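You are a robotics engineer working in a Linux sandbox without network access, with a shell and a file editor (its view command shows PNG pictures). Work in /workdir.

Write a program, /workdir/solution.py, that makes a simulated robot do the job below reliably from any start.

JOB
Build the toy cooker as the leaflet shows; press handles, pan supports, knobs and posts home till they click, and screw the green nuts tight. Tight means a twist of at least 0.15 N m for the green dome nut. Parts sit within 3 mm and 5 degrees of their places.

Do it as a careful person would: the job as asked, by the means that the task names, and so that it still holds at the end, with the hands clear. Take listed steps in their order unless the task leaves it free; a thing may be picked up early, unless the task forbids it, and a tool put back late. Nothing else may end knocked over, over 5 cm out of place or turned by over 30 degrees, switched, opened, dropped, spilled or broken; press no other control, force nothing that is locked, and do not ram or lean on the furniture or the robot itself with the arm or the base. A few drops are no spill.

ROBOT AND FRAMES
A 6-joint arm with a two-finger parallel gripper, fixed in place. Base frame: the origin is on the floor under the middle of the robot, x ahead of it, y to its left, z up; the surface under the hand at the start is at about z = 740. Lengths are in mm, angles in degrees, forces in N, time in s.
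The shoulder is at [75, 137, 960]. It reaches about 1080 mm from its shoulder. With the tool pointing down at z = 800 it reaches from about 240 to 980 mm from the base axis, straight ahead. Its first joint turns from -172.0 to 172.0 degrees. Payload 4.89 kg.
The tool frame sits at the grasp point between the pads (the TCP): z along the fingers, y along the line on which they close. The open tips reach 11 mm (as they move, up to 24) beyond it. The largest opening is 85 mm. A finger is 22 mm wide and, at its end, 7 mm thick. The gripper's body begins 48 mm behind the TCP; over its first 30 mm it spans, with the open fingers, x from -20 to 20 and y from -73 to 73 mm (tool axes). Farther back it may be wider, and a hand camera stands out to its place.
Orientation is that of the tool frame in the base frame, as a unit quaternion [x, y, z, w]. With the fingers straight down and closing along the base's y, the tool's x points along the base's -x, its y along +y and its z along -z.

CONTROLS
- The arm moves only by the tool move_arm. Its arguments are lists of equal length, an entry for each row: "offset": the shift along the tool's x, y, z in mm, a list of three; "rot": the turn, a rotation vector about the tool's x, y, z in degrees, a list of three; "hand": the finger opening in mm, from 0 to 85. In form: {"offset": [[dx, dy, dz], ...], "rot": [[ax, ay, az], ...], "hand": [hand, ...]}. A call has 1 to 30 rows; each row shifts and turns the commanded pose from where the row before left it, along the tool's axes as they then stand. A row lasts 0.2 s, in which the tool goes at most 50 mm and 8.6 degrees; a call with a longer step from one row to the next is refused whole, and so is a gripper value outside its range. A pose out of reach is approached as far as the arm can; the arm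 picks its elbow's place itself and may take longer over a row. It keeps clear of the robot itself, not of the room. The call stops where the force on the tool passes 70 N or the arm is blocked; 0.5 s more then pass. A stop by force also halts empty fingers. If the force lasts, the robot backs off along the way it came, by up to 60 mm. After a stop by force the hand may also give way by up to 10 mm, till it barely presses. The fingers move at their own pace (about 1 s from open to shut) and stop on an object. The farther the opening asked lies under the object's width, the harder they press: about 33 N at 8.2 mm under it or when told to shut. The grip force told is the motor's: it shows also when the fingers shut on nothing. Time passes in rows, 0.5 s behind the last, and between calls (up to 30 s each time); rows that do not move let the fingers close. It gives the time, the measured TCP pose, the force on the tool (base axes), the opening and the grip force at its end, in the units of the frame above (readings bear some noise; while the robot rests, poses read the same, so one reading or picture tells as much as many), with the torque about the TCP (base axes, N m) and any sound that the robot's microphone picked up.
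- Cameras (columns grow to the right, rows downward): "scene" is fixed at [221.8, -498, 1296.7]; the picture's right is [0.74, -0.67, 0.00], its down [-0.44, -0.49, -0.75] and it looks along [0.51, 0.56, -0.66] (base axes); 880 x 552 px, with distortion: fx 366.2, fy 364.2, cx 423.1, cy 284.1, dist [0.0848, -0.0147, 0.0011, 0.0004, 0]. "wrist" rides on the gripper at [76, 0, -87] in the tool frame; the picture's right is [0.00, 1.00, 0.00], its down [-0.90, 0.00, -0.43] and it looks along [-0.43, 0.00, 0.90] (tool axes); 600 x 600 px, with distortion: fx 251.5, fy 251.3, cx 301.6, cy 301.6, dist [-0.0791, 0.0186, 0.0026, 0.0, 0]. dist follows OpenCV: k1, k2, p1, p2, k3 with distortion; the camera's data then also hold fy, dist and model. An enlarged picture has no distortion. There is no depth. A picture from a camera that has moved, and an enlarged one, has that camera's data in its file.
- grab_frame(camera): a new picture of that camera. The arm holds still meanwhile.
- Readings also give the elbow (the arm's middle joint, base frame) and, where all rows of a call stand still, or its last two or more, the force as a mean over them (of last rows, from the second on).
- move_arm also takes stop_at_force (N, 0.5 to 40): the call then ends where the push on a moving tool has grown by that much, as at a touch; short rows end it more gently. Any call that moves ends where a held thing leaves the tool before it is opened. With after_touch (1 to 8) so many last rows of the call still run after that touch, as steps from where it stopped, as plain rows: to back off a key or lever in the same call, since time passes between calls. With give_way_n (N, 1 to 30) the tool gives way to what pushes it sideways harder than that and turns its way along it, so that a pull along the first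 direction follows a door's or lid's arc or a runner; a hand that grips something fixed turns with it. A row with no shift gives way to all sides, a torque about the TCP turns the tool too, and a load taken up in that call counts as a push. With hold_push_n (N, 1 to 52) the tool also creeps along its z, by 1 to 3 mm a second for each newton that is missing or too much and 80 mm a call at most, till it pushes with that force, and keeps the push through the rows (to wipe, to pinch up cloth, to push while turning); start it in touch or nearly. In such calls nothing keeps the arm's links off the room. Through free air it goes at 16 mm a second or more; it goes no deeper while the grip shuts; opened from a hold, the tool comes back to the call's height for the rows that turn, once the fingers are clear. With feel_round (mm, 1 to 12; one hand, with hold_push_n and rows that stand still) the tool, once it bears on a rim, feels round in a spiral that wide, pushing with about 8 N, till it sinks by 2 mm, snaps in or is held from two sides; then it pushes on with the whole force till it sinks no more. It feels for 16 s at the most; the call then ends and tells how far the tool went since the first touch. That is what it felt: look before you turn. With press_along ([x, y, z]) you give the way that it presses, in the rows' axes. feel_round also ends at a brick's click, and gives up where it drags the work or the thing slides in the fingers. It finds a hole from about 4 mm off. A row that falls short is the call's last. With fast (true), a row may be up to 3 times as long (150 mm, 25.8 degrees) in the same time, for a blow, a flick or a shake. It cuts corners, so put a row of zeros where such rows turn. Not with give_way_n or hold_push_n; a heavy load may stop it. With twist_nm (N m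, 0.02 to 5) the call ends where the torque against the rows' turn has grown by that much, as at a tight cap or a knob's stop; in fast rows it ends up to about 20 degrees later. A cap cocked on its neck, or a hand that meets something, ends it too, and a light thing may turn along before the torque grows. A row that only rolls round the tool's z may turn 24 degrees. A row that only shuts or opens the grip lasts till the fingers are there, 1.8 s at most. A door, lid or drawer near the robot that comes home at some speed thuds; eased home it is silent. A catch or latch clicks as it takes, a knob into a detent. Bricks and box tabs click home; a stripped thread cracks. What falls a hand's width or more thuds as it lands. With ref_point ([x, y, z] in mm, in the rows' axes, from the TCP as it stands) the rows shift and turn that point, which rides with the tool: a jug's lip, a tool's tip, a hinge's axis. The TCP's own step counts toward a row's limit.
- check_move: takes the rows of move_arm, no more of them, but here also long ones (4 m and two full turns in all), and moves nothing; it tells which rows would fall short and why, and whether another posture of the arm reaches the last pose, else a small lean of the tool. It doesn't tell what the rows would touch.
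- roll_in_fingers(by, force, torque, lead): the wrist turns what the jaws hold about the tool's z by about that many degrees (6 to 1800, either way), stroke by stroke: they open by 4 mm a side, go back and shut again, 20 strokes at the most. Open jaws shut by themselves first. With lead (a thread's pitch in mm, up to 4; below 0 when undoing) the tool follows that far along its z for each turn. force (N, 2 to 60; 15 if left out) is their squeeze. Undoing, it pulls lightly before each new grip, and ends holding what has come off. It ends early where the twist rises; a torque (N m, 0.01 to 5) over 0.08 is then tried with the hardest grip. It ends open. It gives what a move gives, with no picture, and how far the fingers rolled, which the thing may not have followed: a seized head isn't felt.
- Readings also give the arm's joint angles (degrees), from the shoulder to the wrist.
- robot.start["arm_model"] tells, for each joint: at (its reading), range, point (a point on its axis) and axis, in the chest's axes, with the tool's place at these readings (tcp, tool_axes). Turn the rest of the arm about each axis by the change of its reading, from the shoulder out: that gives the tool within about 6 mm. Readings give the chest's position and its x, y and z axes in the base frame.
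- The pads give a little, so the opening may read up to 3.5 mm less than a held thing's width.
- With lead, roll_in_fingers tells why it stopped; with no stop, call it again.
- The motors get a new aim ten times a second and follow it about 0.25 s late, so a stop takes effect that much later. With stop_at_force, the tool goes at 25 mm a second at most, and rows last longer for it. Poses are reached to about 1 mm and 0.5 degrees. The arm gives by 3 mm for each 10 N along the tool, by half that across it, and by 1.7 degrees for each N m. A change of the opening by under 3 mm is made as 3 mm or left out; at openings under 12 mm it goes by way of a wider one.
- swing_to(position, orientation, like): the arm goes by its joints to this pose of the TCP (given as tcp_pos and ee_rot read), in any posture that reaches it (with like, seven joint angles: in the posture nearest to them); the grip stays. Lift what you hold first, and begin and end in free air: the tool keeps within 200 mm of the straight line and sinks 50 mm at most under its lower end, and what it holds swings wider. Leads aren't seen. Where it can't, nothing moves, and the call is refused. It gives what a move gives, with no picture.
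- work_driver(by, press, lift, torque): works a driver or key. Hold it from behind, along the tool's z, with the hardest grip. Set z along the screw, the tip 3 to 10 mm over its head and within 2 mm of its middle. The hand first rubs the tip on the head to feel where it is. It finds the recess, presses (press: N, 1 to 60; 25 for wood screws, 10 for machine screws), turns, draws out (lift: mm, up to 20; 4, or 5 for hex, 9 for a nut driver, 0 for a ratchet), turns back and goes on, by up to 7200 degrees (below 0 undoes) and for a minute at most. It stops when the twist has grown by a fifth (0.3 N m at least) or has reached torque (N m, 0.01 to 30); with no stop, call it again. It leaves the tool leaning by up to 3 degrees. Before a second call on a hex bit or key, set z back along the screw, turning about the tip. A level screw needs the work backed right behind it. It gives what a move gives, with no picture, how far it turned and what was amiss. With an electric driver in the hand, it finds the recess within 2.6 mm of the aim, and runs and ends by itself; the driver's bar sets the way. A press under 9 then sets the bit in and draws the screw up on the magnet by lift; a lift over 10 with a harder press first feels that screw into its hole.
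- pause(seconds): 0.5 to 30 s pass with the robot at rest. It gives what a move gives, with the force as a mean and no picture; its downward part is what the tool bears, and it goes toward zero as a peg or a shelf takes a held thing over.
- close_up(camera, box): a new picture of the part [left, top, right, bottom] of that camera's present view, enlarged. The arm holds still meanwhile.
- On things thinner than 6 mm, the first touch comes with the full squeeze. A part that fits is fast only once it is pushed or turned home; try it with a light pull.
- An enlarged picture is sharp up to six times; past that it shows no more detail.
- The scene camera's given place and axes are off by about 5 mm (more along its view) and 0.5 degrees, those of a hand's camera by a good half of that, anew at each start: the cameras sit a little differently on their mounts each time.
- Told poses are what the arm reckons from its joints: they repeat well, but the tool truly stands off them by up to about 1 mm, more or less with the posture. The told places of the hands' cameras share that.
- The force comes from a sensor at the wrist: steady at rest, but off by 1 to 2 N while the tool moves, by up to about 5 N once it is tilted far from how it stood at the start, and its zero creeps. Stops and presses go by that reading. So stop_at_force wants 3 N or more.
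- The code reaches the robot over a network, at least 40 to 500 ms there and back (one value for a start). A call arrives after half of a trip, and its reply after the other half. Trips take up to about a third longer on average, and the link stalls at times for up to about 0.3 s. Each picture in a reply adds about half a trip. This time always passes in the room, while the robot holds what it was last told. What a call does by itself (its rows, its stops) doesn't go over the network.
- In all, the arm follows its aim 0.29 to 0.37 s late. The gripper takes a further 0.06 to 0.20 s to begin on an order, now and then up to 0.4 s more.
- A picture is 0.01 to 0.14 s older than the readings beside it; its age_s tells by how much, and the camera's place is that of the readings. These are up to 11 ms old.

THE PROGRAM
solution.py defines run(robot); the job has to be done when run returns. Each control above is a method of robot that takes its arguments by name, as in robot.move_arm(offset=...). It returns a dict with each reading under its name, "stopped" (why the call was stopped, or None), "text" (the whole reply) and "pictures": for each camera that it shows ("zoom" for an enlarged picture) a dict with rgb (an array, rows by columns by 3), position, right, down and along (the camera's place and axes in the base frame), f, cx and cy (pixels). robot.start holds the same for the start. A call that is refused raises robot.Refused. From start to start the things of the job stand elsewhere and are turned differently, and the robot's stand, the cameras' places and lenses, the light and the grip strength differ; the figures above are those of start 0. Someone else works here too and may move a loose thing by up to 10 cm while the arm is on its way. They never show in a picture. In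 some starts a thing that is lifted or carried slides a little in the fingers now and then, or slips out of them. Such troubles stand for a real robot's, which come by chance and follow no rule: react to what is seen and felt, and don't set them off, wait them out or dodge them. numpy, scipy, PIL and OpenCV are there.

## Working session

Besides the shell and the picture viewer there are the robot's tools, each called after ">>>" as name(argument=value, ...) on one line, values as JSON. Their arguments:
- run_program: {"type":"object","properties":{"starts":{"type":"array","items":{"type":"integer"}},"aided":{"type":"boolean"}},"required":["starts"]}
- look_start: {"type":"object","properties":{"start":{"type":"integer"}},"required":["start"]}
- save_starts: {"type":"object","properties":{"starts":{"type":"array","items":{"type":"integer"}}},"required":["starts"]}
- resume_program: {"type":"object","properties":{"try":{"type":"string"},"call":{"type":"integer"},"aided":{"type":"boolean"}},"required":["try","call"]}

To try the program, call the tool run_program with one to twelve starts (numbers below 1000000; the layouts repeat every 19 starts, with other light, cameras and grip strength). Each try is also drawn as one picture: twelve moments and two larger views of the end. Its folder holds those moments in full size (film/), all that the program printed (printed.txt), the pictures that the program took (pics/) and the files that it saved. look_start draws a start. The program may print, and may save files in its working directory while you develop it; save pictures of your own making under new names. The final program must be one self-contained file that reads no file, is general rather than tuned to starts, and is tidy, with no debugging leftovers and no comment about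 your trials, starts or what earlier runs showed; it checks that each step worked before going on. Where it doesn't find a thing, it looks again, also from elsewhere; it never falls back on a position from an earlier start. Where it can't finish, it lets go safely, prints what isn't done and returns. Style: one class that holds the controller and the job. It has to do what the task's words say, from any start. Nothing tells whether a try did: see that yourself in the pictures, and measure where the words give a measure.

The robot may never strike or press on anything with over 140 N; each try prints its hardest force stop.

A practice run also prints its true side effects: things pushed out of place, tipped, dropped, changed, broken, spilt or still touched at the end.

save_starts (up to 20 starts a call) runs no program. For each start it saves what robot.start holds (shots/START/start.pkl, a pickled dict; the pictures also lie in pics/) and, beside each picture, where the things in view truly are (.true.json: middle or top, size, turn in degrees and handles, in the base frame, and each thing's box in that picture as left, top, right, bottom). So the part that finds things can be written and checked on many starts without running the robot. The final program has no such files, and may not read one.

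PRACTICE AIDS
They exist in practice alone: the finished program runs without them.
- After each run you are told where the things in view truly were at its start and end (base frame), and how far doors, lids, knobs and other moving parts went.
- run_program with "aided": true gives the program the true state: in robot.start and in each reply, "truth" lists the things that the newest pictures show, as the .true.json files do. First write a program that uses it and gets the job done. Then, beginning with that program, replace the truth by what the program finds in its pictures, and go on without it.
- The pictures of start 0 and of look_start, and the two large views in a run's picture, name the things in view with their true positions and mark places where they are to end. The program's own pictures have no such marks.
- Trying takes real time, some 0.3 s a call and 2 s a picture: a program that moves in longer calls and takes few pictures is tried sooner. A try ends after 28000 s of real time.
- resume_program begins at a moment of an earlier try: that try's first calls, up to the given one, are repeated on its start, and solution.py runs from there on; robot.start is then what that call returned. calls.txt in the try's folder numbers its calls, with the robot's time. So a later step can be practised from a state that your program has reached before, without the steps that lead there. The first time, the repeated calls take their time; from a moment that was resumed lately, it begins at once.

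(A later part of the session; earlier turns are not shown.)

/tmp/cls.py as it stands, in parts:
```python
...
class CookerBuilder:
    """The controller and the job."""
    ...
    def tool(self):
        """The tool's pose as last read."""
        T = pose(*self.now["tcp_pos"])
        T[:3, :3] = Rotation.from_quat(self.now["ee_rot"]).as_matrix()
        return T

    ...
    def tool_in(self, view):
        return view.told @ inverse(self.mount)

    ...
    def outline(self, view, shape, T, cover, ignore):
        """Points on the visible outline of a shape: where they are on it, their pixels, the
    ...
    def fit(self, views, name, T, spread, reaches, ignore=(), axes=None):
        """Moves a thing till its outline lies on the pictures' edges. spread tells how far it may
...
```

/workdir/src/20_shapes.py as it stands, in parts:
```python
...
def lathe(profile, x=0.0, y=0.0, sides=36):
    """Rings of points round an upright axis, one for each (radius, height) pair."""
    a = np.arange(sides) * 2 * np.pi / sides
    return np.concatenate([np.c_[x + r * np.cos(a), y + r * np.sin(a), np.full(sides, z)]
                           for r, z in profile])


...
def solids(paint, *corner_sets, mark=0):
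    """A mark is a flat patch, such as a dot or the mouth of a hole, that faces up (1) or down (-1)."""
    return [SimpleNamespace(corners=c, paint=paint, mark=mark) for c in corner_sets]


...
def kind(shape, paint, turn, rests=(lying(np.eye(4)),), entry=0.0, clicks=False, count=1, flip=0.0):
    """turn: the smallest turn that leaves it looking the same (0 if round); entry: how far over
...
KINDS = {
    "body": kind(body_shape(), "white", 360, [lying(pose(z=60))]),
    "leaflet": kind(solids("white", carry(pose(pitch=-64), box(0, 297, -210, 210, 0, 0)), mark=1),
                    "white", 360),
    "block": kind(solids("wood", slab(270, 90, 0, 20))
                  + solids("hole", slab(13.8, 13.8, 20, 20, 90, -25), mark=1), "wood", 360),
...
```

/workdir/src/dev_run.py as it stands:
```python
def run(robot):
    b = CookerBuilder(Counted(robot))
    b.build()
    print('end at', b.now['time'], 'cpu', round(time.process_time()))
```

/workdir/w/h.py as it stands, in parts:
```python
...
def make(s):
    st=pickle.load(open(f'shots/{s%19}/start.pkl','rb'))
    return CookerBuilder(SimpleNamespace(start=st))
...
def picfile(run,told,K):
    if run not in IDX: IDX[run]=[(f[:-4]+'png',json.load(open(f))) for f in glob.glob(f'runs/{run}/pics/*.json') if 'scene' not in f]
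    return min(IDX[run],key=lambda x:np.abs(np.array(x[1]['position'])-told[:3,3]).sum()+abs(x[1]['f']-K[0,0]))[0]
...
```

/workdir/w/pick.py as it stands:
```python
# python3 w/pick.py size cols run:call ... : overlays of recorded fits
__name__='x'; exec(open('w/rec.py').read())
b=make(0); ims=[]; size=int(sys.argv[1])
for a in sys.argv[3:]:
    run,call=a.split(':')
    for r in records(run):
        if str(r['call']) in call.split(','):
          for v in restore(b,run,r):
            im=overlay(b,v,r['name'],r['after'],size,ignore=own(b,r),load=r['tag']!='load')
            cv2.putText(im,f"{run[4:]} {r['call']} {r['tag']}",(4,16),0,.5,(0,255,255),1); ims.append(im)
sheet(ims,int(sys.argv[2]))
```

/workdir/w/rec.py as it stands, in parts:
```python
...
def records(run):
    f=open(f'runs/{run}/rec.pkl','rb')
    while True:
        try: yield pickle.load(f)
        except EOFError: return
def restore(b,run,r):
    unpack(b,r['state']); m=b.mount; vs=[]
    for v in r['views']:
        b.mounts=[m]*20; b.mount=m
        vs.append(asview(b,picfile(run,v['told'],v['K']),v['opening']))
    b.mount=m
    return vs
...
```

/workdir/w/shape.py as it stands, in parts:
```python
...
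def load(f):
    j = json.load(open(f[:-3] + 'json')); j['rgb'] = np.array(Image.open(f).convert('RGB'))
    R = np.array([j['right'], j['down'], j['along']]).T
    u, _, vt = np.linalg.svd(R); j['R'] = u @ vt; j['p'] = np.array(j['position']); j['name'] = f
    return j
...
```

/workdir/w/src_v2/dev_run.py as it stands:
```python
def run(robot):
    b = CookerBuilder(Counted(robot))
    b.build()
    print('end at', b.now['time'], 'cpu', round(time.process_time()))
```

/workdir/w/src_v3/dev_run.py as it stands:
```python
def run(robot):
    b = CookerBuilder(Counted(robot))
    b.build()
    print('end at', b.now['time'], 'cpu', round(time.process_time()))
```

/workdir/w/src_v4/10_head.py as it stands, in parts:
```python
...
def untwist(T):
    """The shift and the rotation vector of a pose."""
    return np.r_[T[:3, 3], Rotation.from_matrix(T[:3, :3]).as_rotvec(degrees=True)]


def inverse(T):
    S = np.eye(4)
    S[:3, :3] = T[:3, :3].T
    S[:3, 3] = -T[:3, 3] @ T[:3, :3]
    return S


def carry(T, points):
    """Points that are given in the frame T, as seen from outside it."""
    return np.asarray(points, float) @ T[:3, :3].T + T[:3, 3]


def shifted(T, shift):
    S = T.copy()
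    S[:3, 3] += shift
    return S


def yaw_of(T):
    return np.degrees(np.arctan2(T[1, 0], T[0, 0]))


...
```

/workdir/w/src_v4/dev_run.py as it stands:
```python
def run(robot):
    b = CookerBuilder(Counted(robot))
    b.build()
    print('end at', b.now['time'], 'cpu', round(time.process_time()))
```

>>> run_program(starts=[134,102,123,126,130,133], aided=true)

```text
start 134: the program ran to its end; ended at 483 s after 289 calls; force stops 0; side effects: tc nut1 is still touched; picture: runs/044_start134/film.png
truly, at the start (base frame, mm): toy cooker body middle [660.0, 30.0, 779.0], turned 61.0 degrees; toy sink middle [743.0, 262.0, 756.0], turned -175.0 degrees; toy spout middle [767.0, -523.0, 748.0], turned 130.0 degrees; toy hob ring middle [876.0, 168.0, 745.0], turned 151.0 degrees; toy hob ring middle [701.0, 362.0, 745.0], turned 87.0 degrees; tiled back panel middle [748.0, -199.0, 788.0], turned -4.0 degrees; blue top rail middle [812.0, 503.0, 745.0], turned -10.0 degrees; red tap handle middle [553.0, -448.0, 749.0], turned 136.0 degrees; blue tap handle middle [860.0, 405.0, 749.0], turned 99.0 degrees; toy pan support middle [925.0, -340.0, 746.0], turned 49.0 degrees; toy cooker knob middle [933.0, 287.0, 749.0], turned -51.0 degrees; grooved post middle [745.0, -249.0, 807.0], turned -94.0 degrees; green dome nut middle [804.0, -452.0, 752.0], turned -175.0 degrees; toy pan support middle [665.0, -348.0, 746.0], turned 156.0 degrees; toy cooker knob middle [549.0, 374.0, 749.0], turned 73.0 degrees; grooved post middle [655.0, -242.0, 807.0], turned -94.0 degrees
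truly, at the end (base frame, mm): toy cooker body middle [660.0, 30.0, 779.0], turned 61.0 degrees; toy sink middle [743.0, 262.0, 756.0], turned -175.0 degrees; toy spout middle [767.0, -523.0, 748.0], turned 130.0 degrees; toy hob ring middle [876.0, 168.0, 745.0], turned 151.0 degrees; toy hob ring middle [701.0, 362.0, 745.0], turned 87.0 degrees; tiled back panel middle [748.0, -199.0, 788.0], turned -4.0 degrees; blue top rail middle [593.0, 69.0, 895.0], turned 61.0 degrees; red tap handle middle [553.0, -448.0, 749.0], turned 136.0 degrees; blue tap handle middle [860.0, 405.0, 749.0], turned 99.0 degrees; toy pan support middle [925.0, -340.0, 746.0], turned 49.0 degrees; toy cooker knob middle [933.0, 287.0, 749.0], turned -51.0 degrees; grooved post middle [527.0, -46.0, 846.0], turned 61.0 degrees; green dome nut middle [804.0, -452.0, 752.0], turned -175.0 degrees; toy pan support middle [665.0, -348.0, 746.0], turned 156.0 degrees; toy cooker knob middle [549.0, 374.0, 749.0], turned 73.0 degrees; grooved post middle [657.0, 184.0, 846.0], turned 60.0 degrees
8 [ 16.47 139.72]

start 102: the program ran to its end; ended at 458 s after 272 calls; force stops 0; side effects: tc nut0 is still touched; picture: runs/044_start102/film.png
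truly, at the start (base frame, mm): toy cooker body middle [607.0, -154.0, 779.0], turned 106.0 degrees; toy sink middle [642.0, 300.0, 756.0], turned 14.0 degrees; toy spout middle [856.0, -390.0, 748.0], turned -65.0 degrees; toy hob ring middle [442.0, 134.0, 745.0], turned 26.0 degrees; toy hob ring middle [523.0, 242.0, 745.0], turned -105.0 degrees; tiled back panel middle [515.0, -369.0, 788.0], turned -3.0 degrees; blue top rail middle [550.0, 60.0, 745.0], turned 1.0 degrees; red tap handle middle [409.0, -622.0, 749.0], turned 24.0 degrees; blue tap handle middle [691.0, 148.0, 749.0], turned -77.0 degrees; toy pan support middle [713.0, -477.0, 746.0], turned -61.0 degrees; toy cooker knob middle [415.0, -32.0, 749.0], turned 88.0 degrees; grooved post middle [513.0, -418.0, 807.0], turned -93.0 degrees; green dome nut middle [523.0, -498.0, 752.0], turned -45.0 degrees; toy pan support middle [706.0, -586.0, 746.0], turned 53.0 degrees; toy cooker knob middle [601.0, 169.0, 749.0], turned 102.0 degrees; grooved post middle [423.0, -414.0, 807.0], turned -93.0 degrees
truly, at the end (base frame, mm): toy cooker body middle [607.0, -154.0, 779.0], turned 106.0 degrees; toy sink middle [642.0, 300.0, 756.0], turned 14.0 degrees; toy spout middle [856.0, -390.0, 748.0], turned -65.0 degrees; toy hob ring middle [442.0, 134.0, 745.0], turned 26.0 degrees; toy hob ring middle [523.0, 242.0, 745.0], turned -105.0 degrees; tiled back panel middle [515.0, -369.0, 788.0], turned -3.0 degrees; blue top rail middle [531.0, -174.0, 895.0], turned -74.0 degrees; red tap handle middle [409.0, -622.0, 749.0], turned 24.0 degrees; blue tap handle middle [691.0, 148.0, 749.0], turned -77.0 degrees; toy pan support middle [713.0, -477.0, 746.0], turned -61.0 degrees; toy cooker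 knob middle [415.0, -32.0, 749.0], turned 88.0 degrees; grooved post middle [568.0, -302.0, 846.0], turned -75.0 degrees; green dome nut middle [495.0, -48.0, 950.0], turned 24.0 degrees; toy pan support middle [706.0, -586.0, 746.0], turned 53.0 degrees; toy cooker knob middle [601.0, 169.0, 749.0], turned 102.0 degrees; grooved post middle [496.0, -48.0, 846.0], turned -74.0 degrees
8 [-1.49  0.19]

start 123: the program ran to its end; ended at 448 s after 256 calls; force stops 0; side effects: tc nut0 is still touched; picture: runs/044_start123/film.png
truly, at the start (base frame, mm): toy cooker body middle [765.0, 50.0, 779.0], turned -90.0 degrees; toy sink middle [803.0, 316.0, 756.0], turned 39.0 degrees; toy spout middle [590.0, -206.0, 748.0], turned -114.0 degrees; toy hob ring middle [636.0, 454.0, 745.0], turned 179.0 degrees; toy hob ring middle [929.0, 169.0, 745.0], turned 72.0 degrees; tiled back panel middle [774.0, -151.0, 788.0], turned 6.0 degrees; blue top rail middle [596.0, 154.0, 745.0], turned 101.0 degrees; red tap handle middle [710.0, -305.0, 749.0], turned 178.0 degrees; blue tap handle middle [719.0, 254.0, 749.0], turned -9.0 degrees; toy pan support middle [788.0, -378.0, 746.0], turned 176.0 degrees; toy cooker knob middle [887.0, 443.0, 749.0], turned 169.0 degrees; grooved post middle [779.0, -201.0, 807.0], turned -84.0 degrees; green dome nut middle [662.0, -282.0, 752.0], turned -47.0 degrees; toy pan support middle [950.0, -333.0, 746.0], turned -155.0 degrees; toy cooker knob middle [710.0, 405.0, 749.0], turned -80.0 degrees; grooved post middle [690.0, -210.0, 807.0], turned -84.0 degrees
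truly, at the end (base frame, mm): toy cooker body middle [765.0, 50.0, 779.0], turned -90.0 degrees; toy sink middle [803.0, 316.0, 756.0], turned 39.0 degrees; toy spout middle [590.0, -206.0, 748.0], turned -115.0 degrees; toy hob ring middle [636.0, 454.0, 745.0], turned 179.0 degrees; toy hob ring middle [929.0, 169.0, 745.0], turned 72.0 degrees; tiled back panel middle [774.0, -151.0, 788.0], turned 6.0 degrees; blue top rail middle [843.0, 49.0, 895.0], turned 90.0 degrees; red tap handle middle [710.0, -305.0, 749.0], turned 178.0 degrees; blue tap handle middle [719.0, 254.0, 749.0], turned -9.0 degrees; toy pan support middle [788.0, -378.0, 746.0], turned 176.0 degrees; toy cooker knob middle [887.0, 443.0, 749.0], turned 169.0 degrees; grooved post middle [843.0, 182.0, 846.0], turned 90.0 degrees; green dome nut middle [844.0, -83.0, 949.0], turned 116.0 degrees; toy pan support middle [950.0, -333.0, 746.0], turned -155.0 degrees; toy cooker knob middle [710.0, 405.0, 749.0], turned -80.0 degrees; grooved post middle [843.0, -82.0, 846.0], turned -90.0 degrees
8 [-1.26  0.24]

start 126: the program ran to its end; ended at 876 s after 550 calls; force stops 0; side effects: tc nut0 is still touched; picture: runs/044_start126/film.png
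truly, at the start (base frame, mm): toy cooker body middle [686.0, -45.0, 779.0], turned -85.0 degrees; toy sink middle [730.0, 252.0, 756.0], turned -96.0 degrees; toy spout middle [840.0, -302.0, 748.0], turned -70.0 degrees; toy hob ring middle [492.0, 304.0, 745.0], turned 154.0 degrees; toy hob ring middle [466.0, 65.0, 745.0], turned -23.0 degrees; tiled back panel middle [615.0, -260.0, 788.0], turned 0.0 degrees; blue top rail middle [600.0, 160.0, 745.0], turned 1.0 degrees; red tap handle middle [434.0, -333.0, 749.0], turned 60.0 degrees; blue tap handle middle [650.0, 454.0, 749.0], turned -152.0 degrees; toy pan support middle [657.0, -428.0, 746.0], turned -150.0 degrees; toy cooker knob middle [502.0, 221.0, 749.0], turned 178.0 degrees; grooved post middle [615.0, -310.0, 807.0], turned -90.0 degrees; green dome nut middle [469.0, -115.0, 752.0], turned -98.0 degrees; toy pan support middle [872.0, -459.0, 746.0], turned -27.0 degrees; toy cooker knob middle [542.0, -123.0, 749.0], turned 95.0 degrees; grooved post middle [525.0, -310.0, 807.0], turned -90.0 degrees
truly, at the end (base frame, mm): toy cooker body middle [686.0, -45.0, 779.0], turned -85.0 degrees; toy sink middle [730.0, 252.0, 756.0], turned -96.0 degrees; toy spout middle [840.0, -302.0, 748.0], turned -70.0 degrees; toy hob ring middle [492.0, 304.0, 745.0], turned 154.0 degrees; toy hob ring middle [466.0, 65.0, 745.0], turned -23.0 degrees; tiled back panel middle [615.0, -260.0, 788.0], turned 0.0 degrees; blue top rail middle [764.0, -37.0, 895.0], turned -84.0 degrees; red tap handle middle [434.0, -333.0, 749.0], turned 60.0 degrees; blue tap handle middle [650.0, 454.0, 749.0], turned -152.0 degrees; toy pan support middle [657.0, -428.0, 746.0], turned -150.0 degrees; toy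 cooker knob middle [502.0, 221.0, 749.0], turned 178.0 degrees; grooved post middle [752.0, 94.0, 846.0], turned -84.0 degrees; green dome nut middle [777.0, -168.0, 950.0], turned 137.0 degrees; toy pan support middle [872.0, -459.0, 746.0], turned -27.0 degrees; toy cooker knob middle [542.0, -123.0, 749.0], turned 95.0 degrees; grooved post middle [776.0, -169.0, 846.0], turned -85.0 degrees
Setback at the rail: the rail did not go into its seat
8 [-1.14  0.21]

start 130: the program ran to its end; ended at 613 s after 292 calls; force stops 0; side effects: tc nut1 is still touched; picture: runs/044_start130/film.png
truly, at the start (base frame, mm): toy cooker body middle [753.0, 16.0, 779.0], turned 12.0 degrees; toy sink middle [887.0, 336.0, 756.0], turned -113.0 degrees; toy spout middle [1058.0, -238.0, 748.0], turned -117.0 degrees; toy hob ring middle [621.0, 446.0, 745.0], turned -161.0 degrees; toy hob ring middle [716.0, 294.0, 745.0], turned 6.0 degrees; tiled back panel middle [813.0, -184.0, 788.0], turned -5.0 degrees; blue top rail middle [712.0, 209.0, 745.0], turned -173.0 degrees; red tap handle middle [887.0, -335.0, 749.0], turned 37.0 degrees; blue tap handle middle [940.0, 427.0, 749.0], turned 37.0 degrees; toy pan support middle [815.0, -352.0, 746.0], turned 92.0 degrees; toy cooker knob middle [571.0, 348.0, 749.0], turned -80.0 degrees; grooved post middle [809.0, -234.0, 807.0], turned -95.0 degrees; green dome nut middle [847.0, -541.0, 752.0], turned -119.0 degrees; toy pan support middle [689.0, -362.0, 746.0], turned 176.0 degrees; toy cooker knob middle [625.0, 324.0, 749.0], turned 129.0 degrees; grooved post middle [719.0, -227.0, 807.0], turned -95.0 degrees
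truly, at the end (base frame, mm): toy cooker body middle [753.0, 16.0, 779.0], turned 12.0 degrees; toy sink middle [887.0, 336.0, 756.0], turned -113.0 degrees; toy spout middle [1058.0, -238.0, 748.0], turned -117.0 degrees; toy hob ring middle [621.0, 446.0, 745.0], turned -161.0 degrees; toy hob ring middle [716.0, 294.0, 745.0], turned 6.0 degrees; tiled back panel middle [813.0, -184.0, 788.0], turned -5.0 degrees; blue top rail middle [736.0, 92.0, 895.0], turned -168.0 degrees; red tap handle middle [887.0, -335.0, 749.0], turned 37.0 degrees; blue tap handle middle [940.0, 427.0, 749.0], turned 37.0 degrees; toy pan support middle [815.0, -352.0, 746.0], turned 92.0 degrees; toy cooker knob middle [571.0, 348.0, 749.0], turned -80.0 degrees; grooved post middle [607.0, 65.0, 846.0], turned 12.0 degrees; green dome nut middle [847.0, -541.0, 752.0], turned -119.0 degrees; toy pan support middle [689.0, -362.0, 746.0], turned 176.0 degrees; toy cooker knob middle [625.0, 324.0, 749.0], turned 129.0 degrees; grooved post middle [866.0, 119.0, 846.0], turned 12.0 degrees
9 [-11.27  42.52]

start 133: the program ran to its end; ended at 642 s after 330 calls; force stops 0; side effects: tc nut1 is still touched; picture: runs/044_start133/film.png
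truly, at the start (base frame, mm): toy cooker body middle [676.0, -76.0, 779.0], turned -170.0 degrees; toy sink middle [742.0, 265.0, 756.0], turned -180.0 degrees; toy spout middle [518.0, -406.0, 748.0], turned -18.0 degrees; toy hob ring middle [527.0, 236.0, 745.0], turned -129.0 degrees; toy hob ring middle [874.0, 402.0, 745.0], turned 128.0 degrees; tiled back panel middle [604.0, -284.0, 788.0], turned -8.0 degrees; blue top rail middle [713.0, 104.0, 745.0], turned 8.0 degrees; red tap handle middle [583.0, -537.0, 749.0], turned 152.0 degrees; blue tap handle middle [704.0, 177.0, 749.0], turned 171.0 degrees; toy pan support middle [674.0, -479.0, 746.0], turned -21.0 degrees; toy cooker knob middle [826.0, 325.0, 749.0], turned 18.0 degrees; grooved post middle [597.0, -334.0, 807.0], turned -98.0 degrees; green dome nut middle [608.0, -425.0, 752.0], turned -90.0 degrees; toy pan support middle [771.0, -544.0, 746.0], turned -129.0 degrees; toy cooker knob middle [528.0, 320.0, 749.0], turned -115.0 degrees; grooved post middle [508.0, -321.0, 807.0], turned -98.0 degrees
truly, at the end (base frame, mm): toy cooker body middle [676.0, -76.0, 779.0], turned -170.0 degrees; toy sink middle [742.0, 265.0, 756.0], turned -180.0 degrees; toy spout middle [518.0, -406.0, 748.0], turned -18.0 degrees; toy hob ring middle [527.0, 236.0, 745.0], turned -129.0 degrees; toy hob ring middle [874.0, 402.0, 745.0], turned 128.0 degrees; tiled back panel middle [604.0, -284.0, 788.0], turned -8.0 degrees; blue top rail middle [689.0, -154.0, 895.0], turned 10.0 degrees; red tap handle middle [583.0, -537.0, 749.0], turned 152.0 degrees; blue tap handle middle [704.0, 177.0, 749.0], turned 171.0 degrees; toy pan support middle [674.0, -479.0, 746.0], turned -21.0 degrees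; toy cooker knob middle [826.0, 325.0, 749.0], turned 18.0 degrees; grooved post middle [820.0, -130.0, 846.0], turned 10.0 degrees; green dome nut middle [608.0, -425.0, 752.0], turned -90.0 degrees; toy pan support middle [771.0, -544.0, 746.0], turned -129.0 degrees; toy cooker knob middle [528.0, 320.0, 749.0], turned -115.0 degrees; grooved post middle [560.0, -176.0, 846.0], turned -170.0 degrees
Setback at the post: the post does not sit as it should
8 [16.57 55.88]
```

```bash
cd /workdir
w/build.sh src/dev_run.py >/dev/null; cat > w/t_stud2.py <<'EOF'
__name__='x'; exec(open('w/rec.py').read()); __name__='__main__'
KINDS['stud']=kind(solids("stud", lathe([(3, 0), (3, 7.2), (2.2, 8)])), "stud", 0, count=0)
b=make(0); CookerBuilder.debug=lambda s,*a: None
ims=[]
for run in sorted(glob.glob('runs/044_*')):
    run=run[5:]; tr={n:(t,s,z) for n,t,s,z in pickle.load(open(f'runs/{run}/stud.pkl','rb'))}; out=[]
    for r in records(run):
        if r['tag']!='stud' or r['call'] not in tr: continue
        view=restore(b,run,r)[0]; view.load=b.held; T,N=r['before'],r['after']; R=b.tool_in(view)[:3,:3]
        ign=[t for t in b.things if t.name in('post','rail')]
        f=b.fit([view],'stud',T,[1.5,1.5,0,0,0,0],(2.5,1.5,0.8),ign)
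        g=b.fit([view],'nut',N,[2,2,0,0,0,0],(2.5,1.5,0.8),axes=N)
        t,s,z=tr[r['call']]
        out.append([*((f.pose-T)[:3,3]@R)[:2],*((g.pose-N)[:3,3]@R)[:2],*(t-s),z,f.share,g.share])
        if len(out)==2 and len(ims)<3 and abs(t[0])<5:
            im=np.array(Image.open(picfile(run,view.told,view.K)).convert('RGB'))
            for nm,P in (('stud',T),('nut',N)):
                _,p,_,_=b.outline(view,KINDS[nm].shape,P,np.zeros((600,600),bool),b.things)
                for q in p[::2]: cv2.circle(im,tuple(q.round().astype(int).tolist()),1,(255,0,0),-1)
            ims.append(im[:,120:480])
    o=np.array(out); print(run,len(o),'mean',o.mean(0).round(2),'sd',o.std(0).round(2)[:6])
Image.fromarray(np.hstack(ims)).save('w/a.png')
EOF
timeout 550 python3 w/t_stud2.py 2>&1 | tail -8
```

```text
044_start102 8 mean [-0.14  0.43  0.03  0.01 -1.49  0.19 12.22  0.85  0.69] sd [0.25 0.28 0.32 0.26 0.46 0.33]
044_start123 8 mean [ 0.1  -0.02  0.05  0.09 -1.26  0.24 12.01  0.83  0.76] sd [0.29 0.24 0.2  0.22 0.37 0.16]
044_start126 8 mean [-0.14  0.2  -0.27 -0.04 -1.14  0.21 12.    0.85  0.79] sd [0.32 0.24 0.16 0.21 0.55 0.38]
044_start130 9 mean [  -0.04    0.23   -0.02    0.12  -11.27   42.52 -121.91    0.8     0.79] sd [  0.2    0.32   0.28   0.14 449.34 364.38]
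044_start133 8 mean [  -0.05    0.34   -0.09    0.04   16.57   55.88 -160.24    0.78    0.74] sd [  0.39   0.21   0.3    0.25 230.64 203.99]
044_start134 8 mean [ -0.06   0.35   0.02  -0.07  16.47 139.72 -95.52   0.82   0.82] sd [  0.25   0.19   0.26   0.37 368.1  296.71]
```

View /workdir/w/a.png

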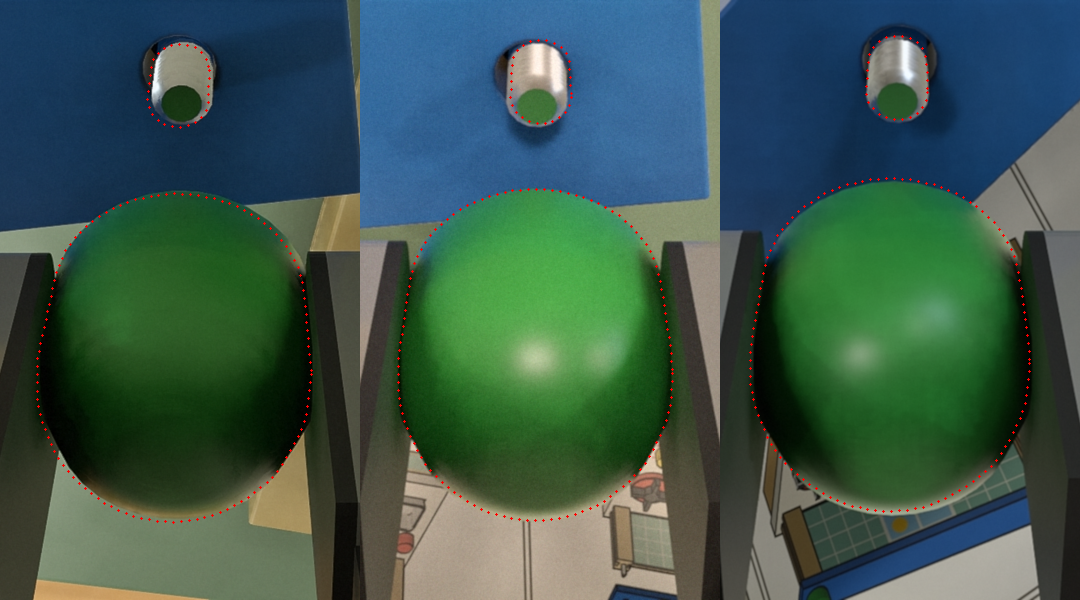

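```bash
cd /workdir && grep -H "found nut" runs/0[23]*/log.txt | grep "rest 1" | sed -E 's/runs\///; s/\/log.txt:\[/:/; s/ [0-9]+\].*share/ /' | sort -k2 -r | head -6; sed -n '/^def round_rests/,/^def kind/p' src/20_shapes.py | head -14
A=$(grep -H "found nut" runs/0[23]*/log.txt | grep "rest 1" | sed -E 's/runs\///; s/\/log.txt:\[/:/; s/ [0-9]+\].*share/ /' | sort -k2 -r | head -2 | cut -d' ' -f1); python3 w/pick.py 300 4 $A
```

```text
028_start98:1146  0.94 None False
028_start97:792  0.94 None False
028_start100:1346  0.92 None False
025_start82:814  0.91 None False
028_start99:1070  0.89 None False
028_start98:1039  0.87 None False
def round_rests(radius, height, flat=True):
    """Upright, on its side and, if it has a flat top, upside down."""
    width = 2 * radius
    rests = [lying(np.eye(4), grips(width, 3, ANY_YAW)),
             lying(pose(z=radius, pitch=-90), grips(width, radius - 8, at=-6, skews=(0, -15, 15)),
                   tipping(width, -2, floor=max(radius - 15, 2)),
                   grips(height, radius - 9, (90, 270), at=-height / 2))]
    if flat:
        rests.append(lying(pose(z=height, roll=180), rests[0].holds,
                           tipping(width, radius - 2, ANY_YAW)))
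    return rests


def kind(shape, paint, turn, rests=(lying(np.eye(4)),), entry=0.0, clicks=False, count=1, flip=0.0):
```

View /workdir/w/a.png

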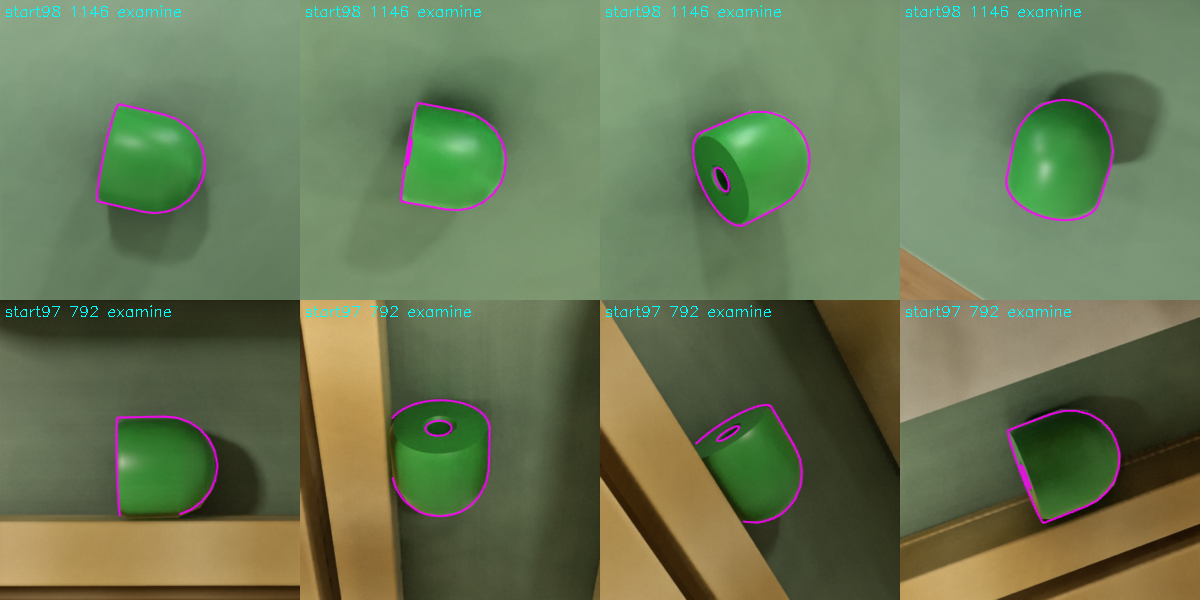

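```bash
cd /workdir && ls runs/044_start123/pics | tail -8; cat > w/t_stud3.py <<'EOF'
__name__='x'; exec(open('w/rec.py').read()); __name__='__main__'
b=make(0); CookerBuilder.debug=lambda s,*a: None
for run in ('044_start102','044_start123','044_start126'):
    tr={n:(t,s,z) for n,t,s,z in pickle.load(open(f'runs/{run}/stud.pkl','rb'))}; out=[]
    for r in records(run):
        if r['tag']!='stud' or r['call'] not in tr: continue
        view=restore(b,run,r)[0]; view.load=b.held; T,N=r['before'],r['after']; tool=b.tool_in(view)
        g=b.fit([view],'nut',N,[3,3,5,0,0,0],(2.5,1.5,0.8),axes=shifted(tool,N[:3,3]-tool[:3,3]))
        t,s,z=tr[r['call']]
        out.append([T[2,3],z,*(t-s),*carry(inverse(tool),N[:3,3]),*((g.pose-N)[:3,3]@tool[:3,:3]),yaw_of(tool)])
    np.set_printoptions(precision=2,suppress=True,linewidth=200); print(run,'mount',untwist(b.mount_error),b.mount[:3,3]); print(np.array(out)[:5])
EOF
python3 w/t_stud3.py
```

```text
284_zoom.json
284_zoom.png
286_zoom.json
286_zoom.png
289_scene.json
289_scene.png
290_wrist.json
290_wrist.png
044_start102 mount [ 5.21  0.08  1.02 -0.06  0.11  0.49] [ 76.16   0.03 -87.  ]
[[ 900.4    12.1    -2.35    0.15    0.35   -0.17   27.68    0.17   -0.09   -0.36 -134.93]
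 [ 900.53   11.87   -1.33   -0.25    0.01   -0.51   27.35   -0.21    0.27    1.07    9.37]
 [ 900.39   12.11   -1.25   -0.23    0.43   -0.33   27.24   -0.73    0.18    1.24   81.44]
 [ 900.57   12.03   -1.47    0.8     0.41   -0.02   27.07    0.01   -0.16   -0.06  153.4 ]
 [ 900.44   11.96   -0.69    0.25   -0.01    0.24   26.68    0.41   -0.39    0.3   -98.29]]
044_start123 mount [ 0.18 -2.    2.55  0.18  0.2  -0.29] [ 76.34  -0.1  -87.  ]
[[ 900.49   12.41   -1.76    0.48   -0.51    0.6    27.22    0.15   -0.18   -0.1   102.01]
 [ 900.32   11.98   -1.82   -0.01   -0.47    0.4    27.2    -0.97    0.      1.72  174.22]
 [ 900.42   12.18   -1.19    0.18   -0.84   -0.12   27.13   -0.15    0.48    0.78 -113.93]
 [ 900.51   12.29   -0.82    0.36   -0.31    0.28   27.14   -0.1     0.08   -0.33  -41.69]
 [ 900.45   12.35   -0.85    0.19   -0.27    0.53   26.56   -0.2    -0.12    0.29   65.75]]
044_start126 mount [ 0.73  1.9  -0.2  -0.09 -0.01  0.09] [ 76.41   0.15 -86.93]
[[ 900.31   11.99   -1.84    0.55   -0.04    0.68   26.99   -0.11   -0.23   -0.1    65.24]
 [ 900.33   12.07   -1.83   -0.31    0.02    0.25   26.99   -1.15    0.02    1.61  137.44]
 [ 900.24   11.66   -1.39   -0.08    0.14    0.75   26.54   -0.38   -0.2     0.23 -150.91]
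 [ 900.33   12.27   -0.61   -0.24   -0.16    0.77   26.94    0.05   -0.28   -0.47  -78.78]
 [ 900.35   11.65   -0.93    0.61   -0.09    0.21   26.53   -0.35    0.23    0.53  100.95]]
```

```bash
cd /workdir; ls; wc -l src/*; grep -n "def " src/70_hands* | head -80
```

```text
__pycache__
pics
runs
shots
solution.py
src
start0
w
    75 src/10_head.py
   292 src/20_shapes.py
   327 src/30_arm.py
   302 src/40_vision.py
   420 src/50_survey.py
   149 src/60_plan.py
   359 src/70_hands.py
   100 src/80_job.py
    40 src/dev_drop.py
    24 src/dev_free.py
    16 src/dev_nut.py
    16 src/dev_probe.py
     4 src/dev_run.py
     6 src/dev_run1.py
    30 src/dev_run2.py
     6 src/dev_soft.py
     5 src/dev_step.py
    33 src/dev_stud.py
    27 src/dev_survey.py
    49 src/dev_tail.py
  2280 total
4:    def look_at(self, thing):
20:    def give_up(self, thing, why):
25:    def load_view(self):
28:    def fit_load(self, view, slides, spread, reaches=(5, 2.5, 1.2, 0.7)):
43:    def look_at_load(self):
60:    def look_across(self):
64:    def look_at_body(self):
75:    def follow_body(self):
87:    def sits(self, thing, all_round=False):
102:    def take(self, thing, hold):
130:    def lift(self, height):
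139:    def let_go(self, thing):
146:    def leave(self, thing):
152:    def over(self, T, height):
156:    def height(self, T):
160:    def push(self, force, **options):
167:    def lay_down(self, T, host=None, doubt=False):
185:    def drag(self, thing):
201:    def hover(self, seat):
215:    def gauge(self, T):
240:    def enter_small(self, T):
248:        def leeway():
251:        def under(height):
274:    def enter_long(self, T):
297:    def put(self, seat):
315:    def press_home(self, thing):
334:    def screw(self, nut):
```

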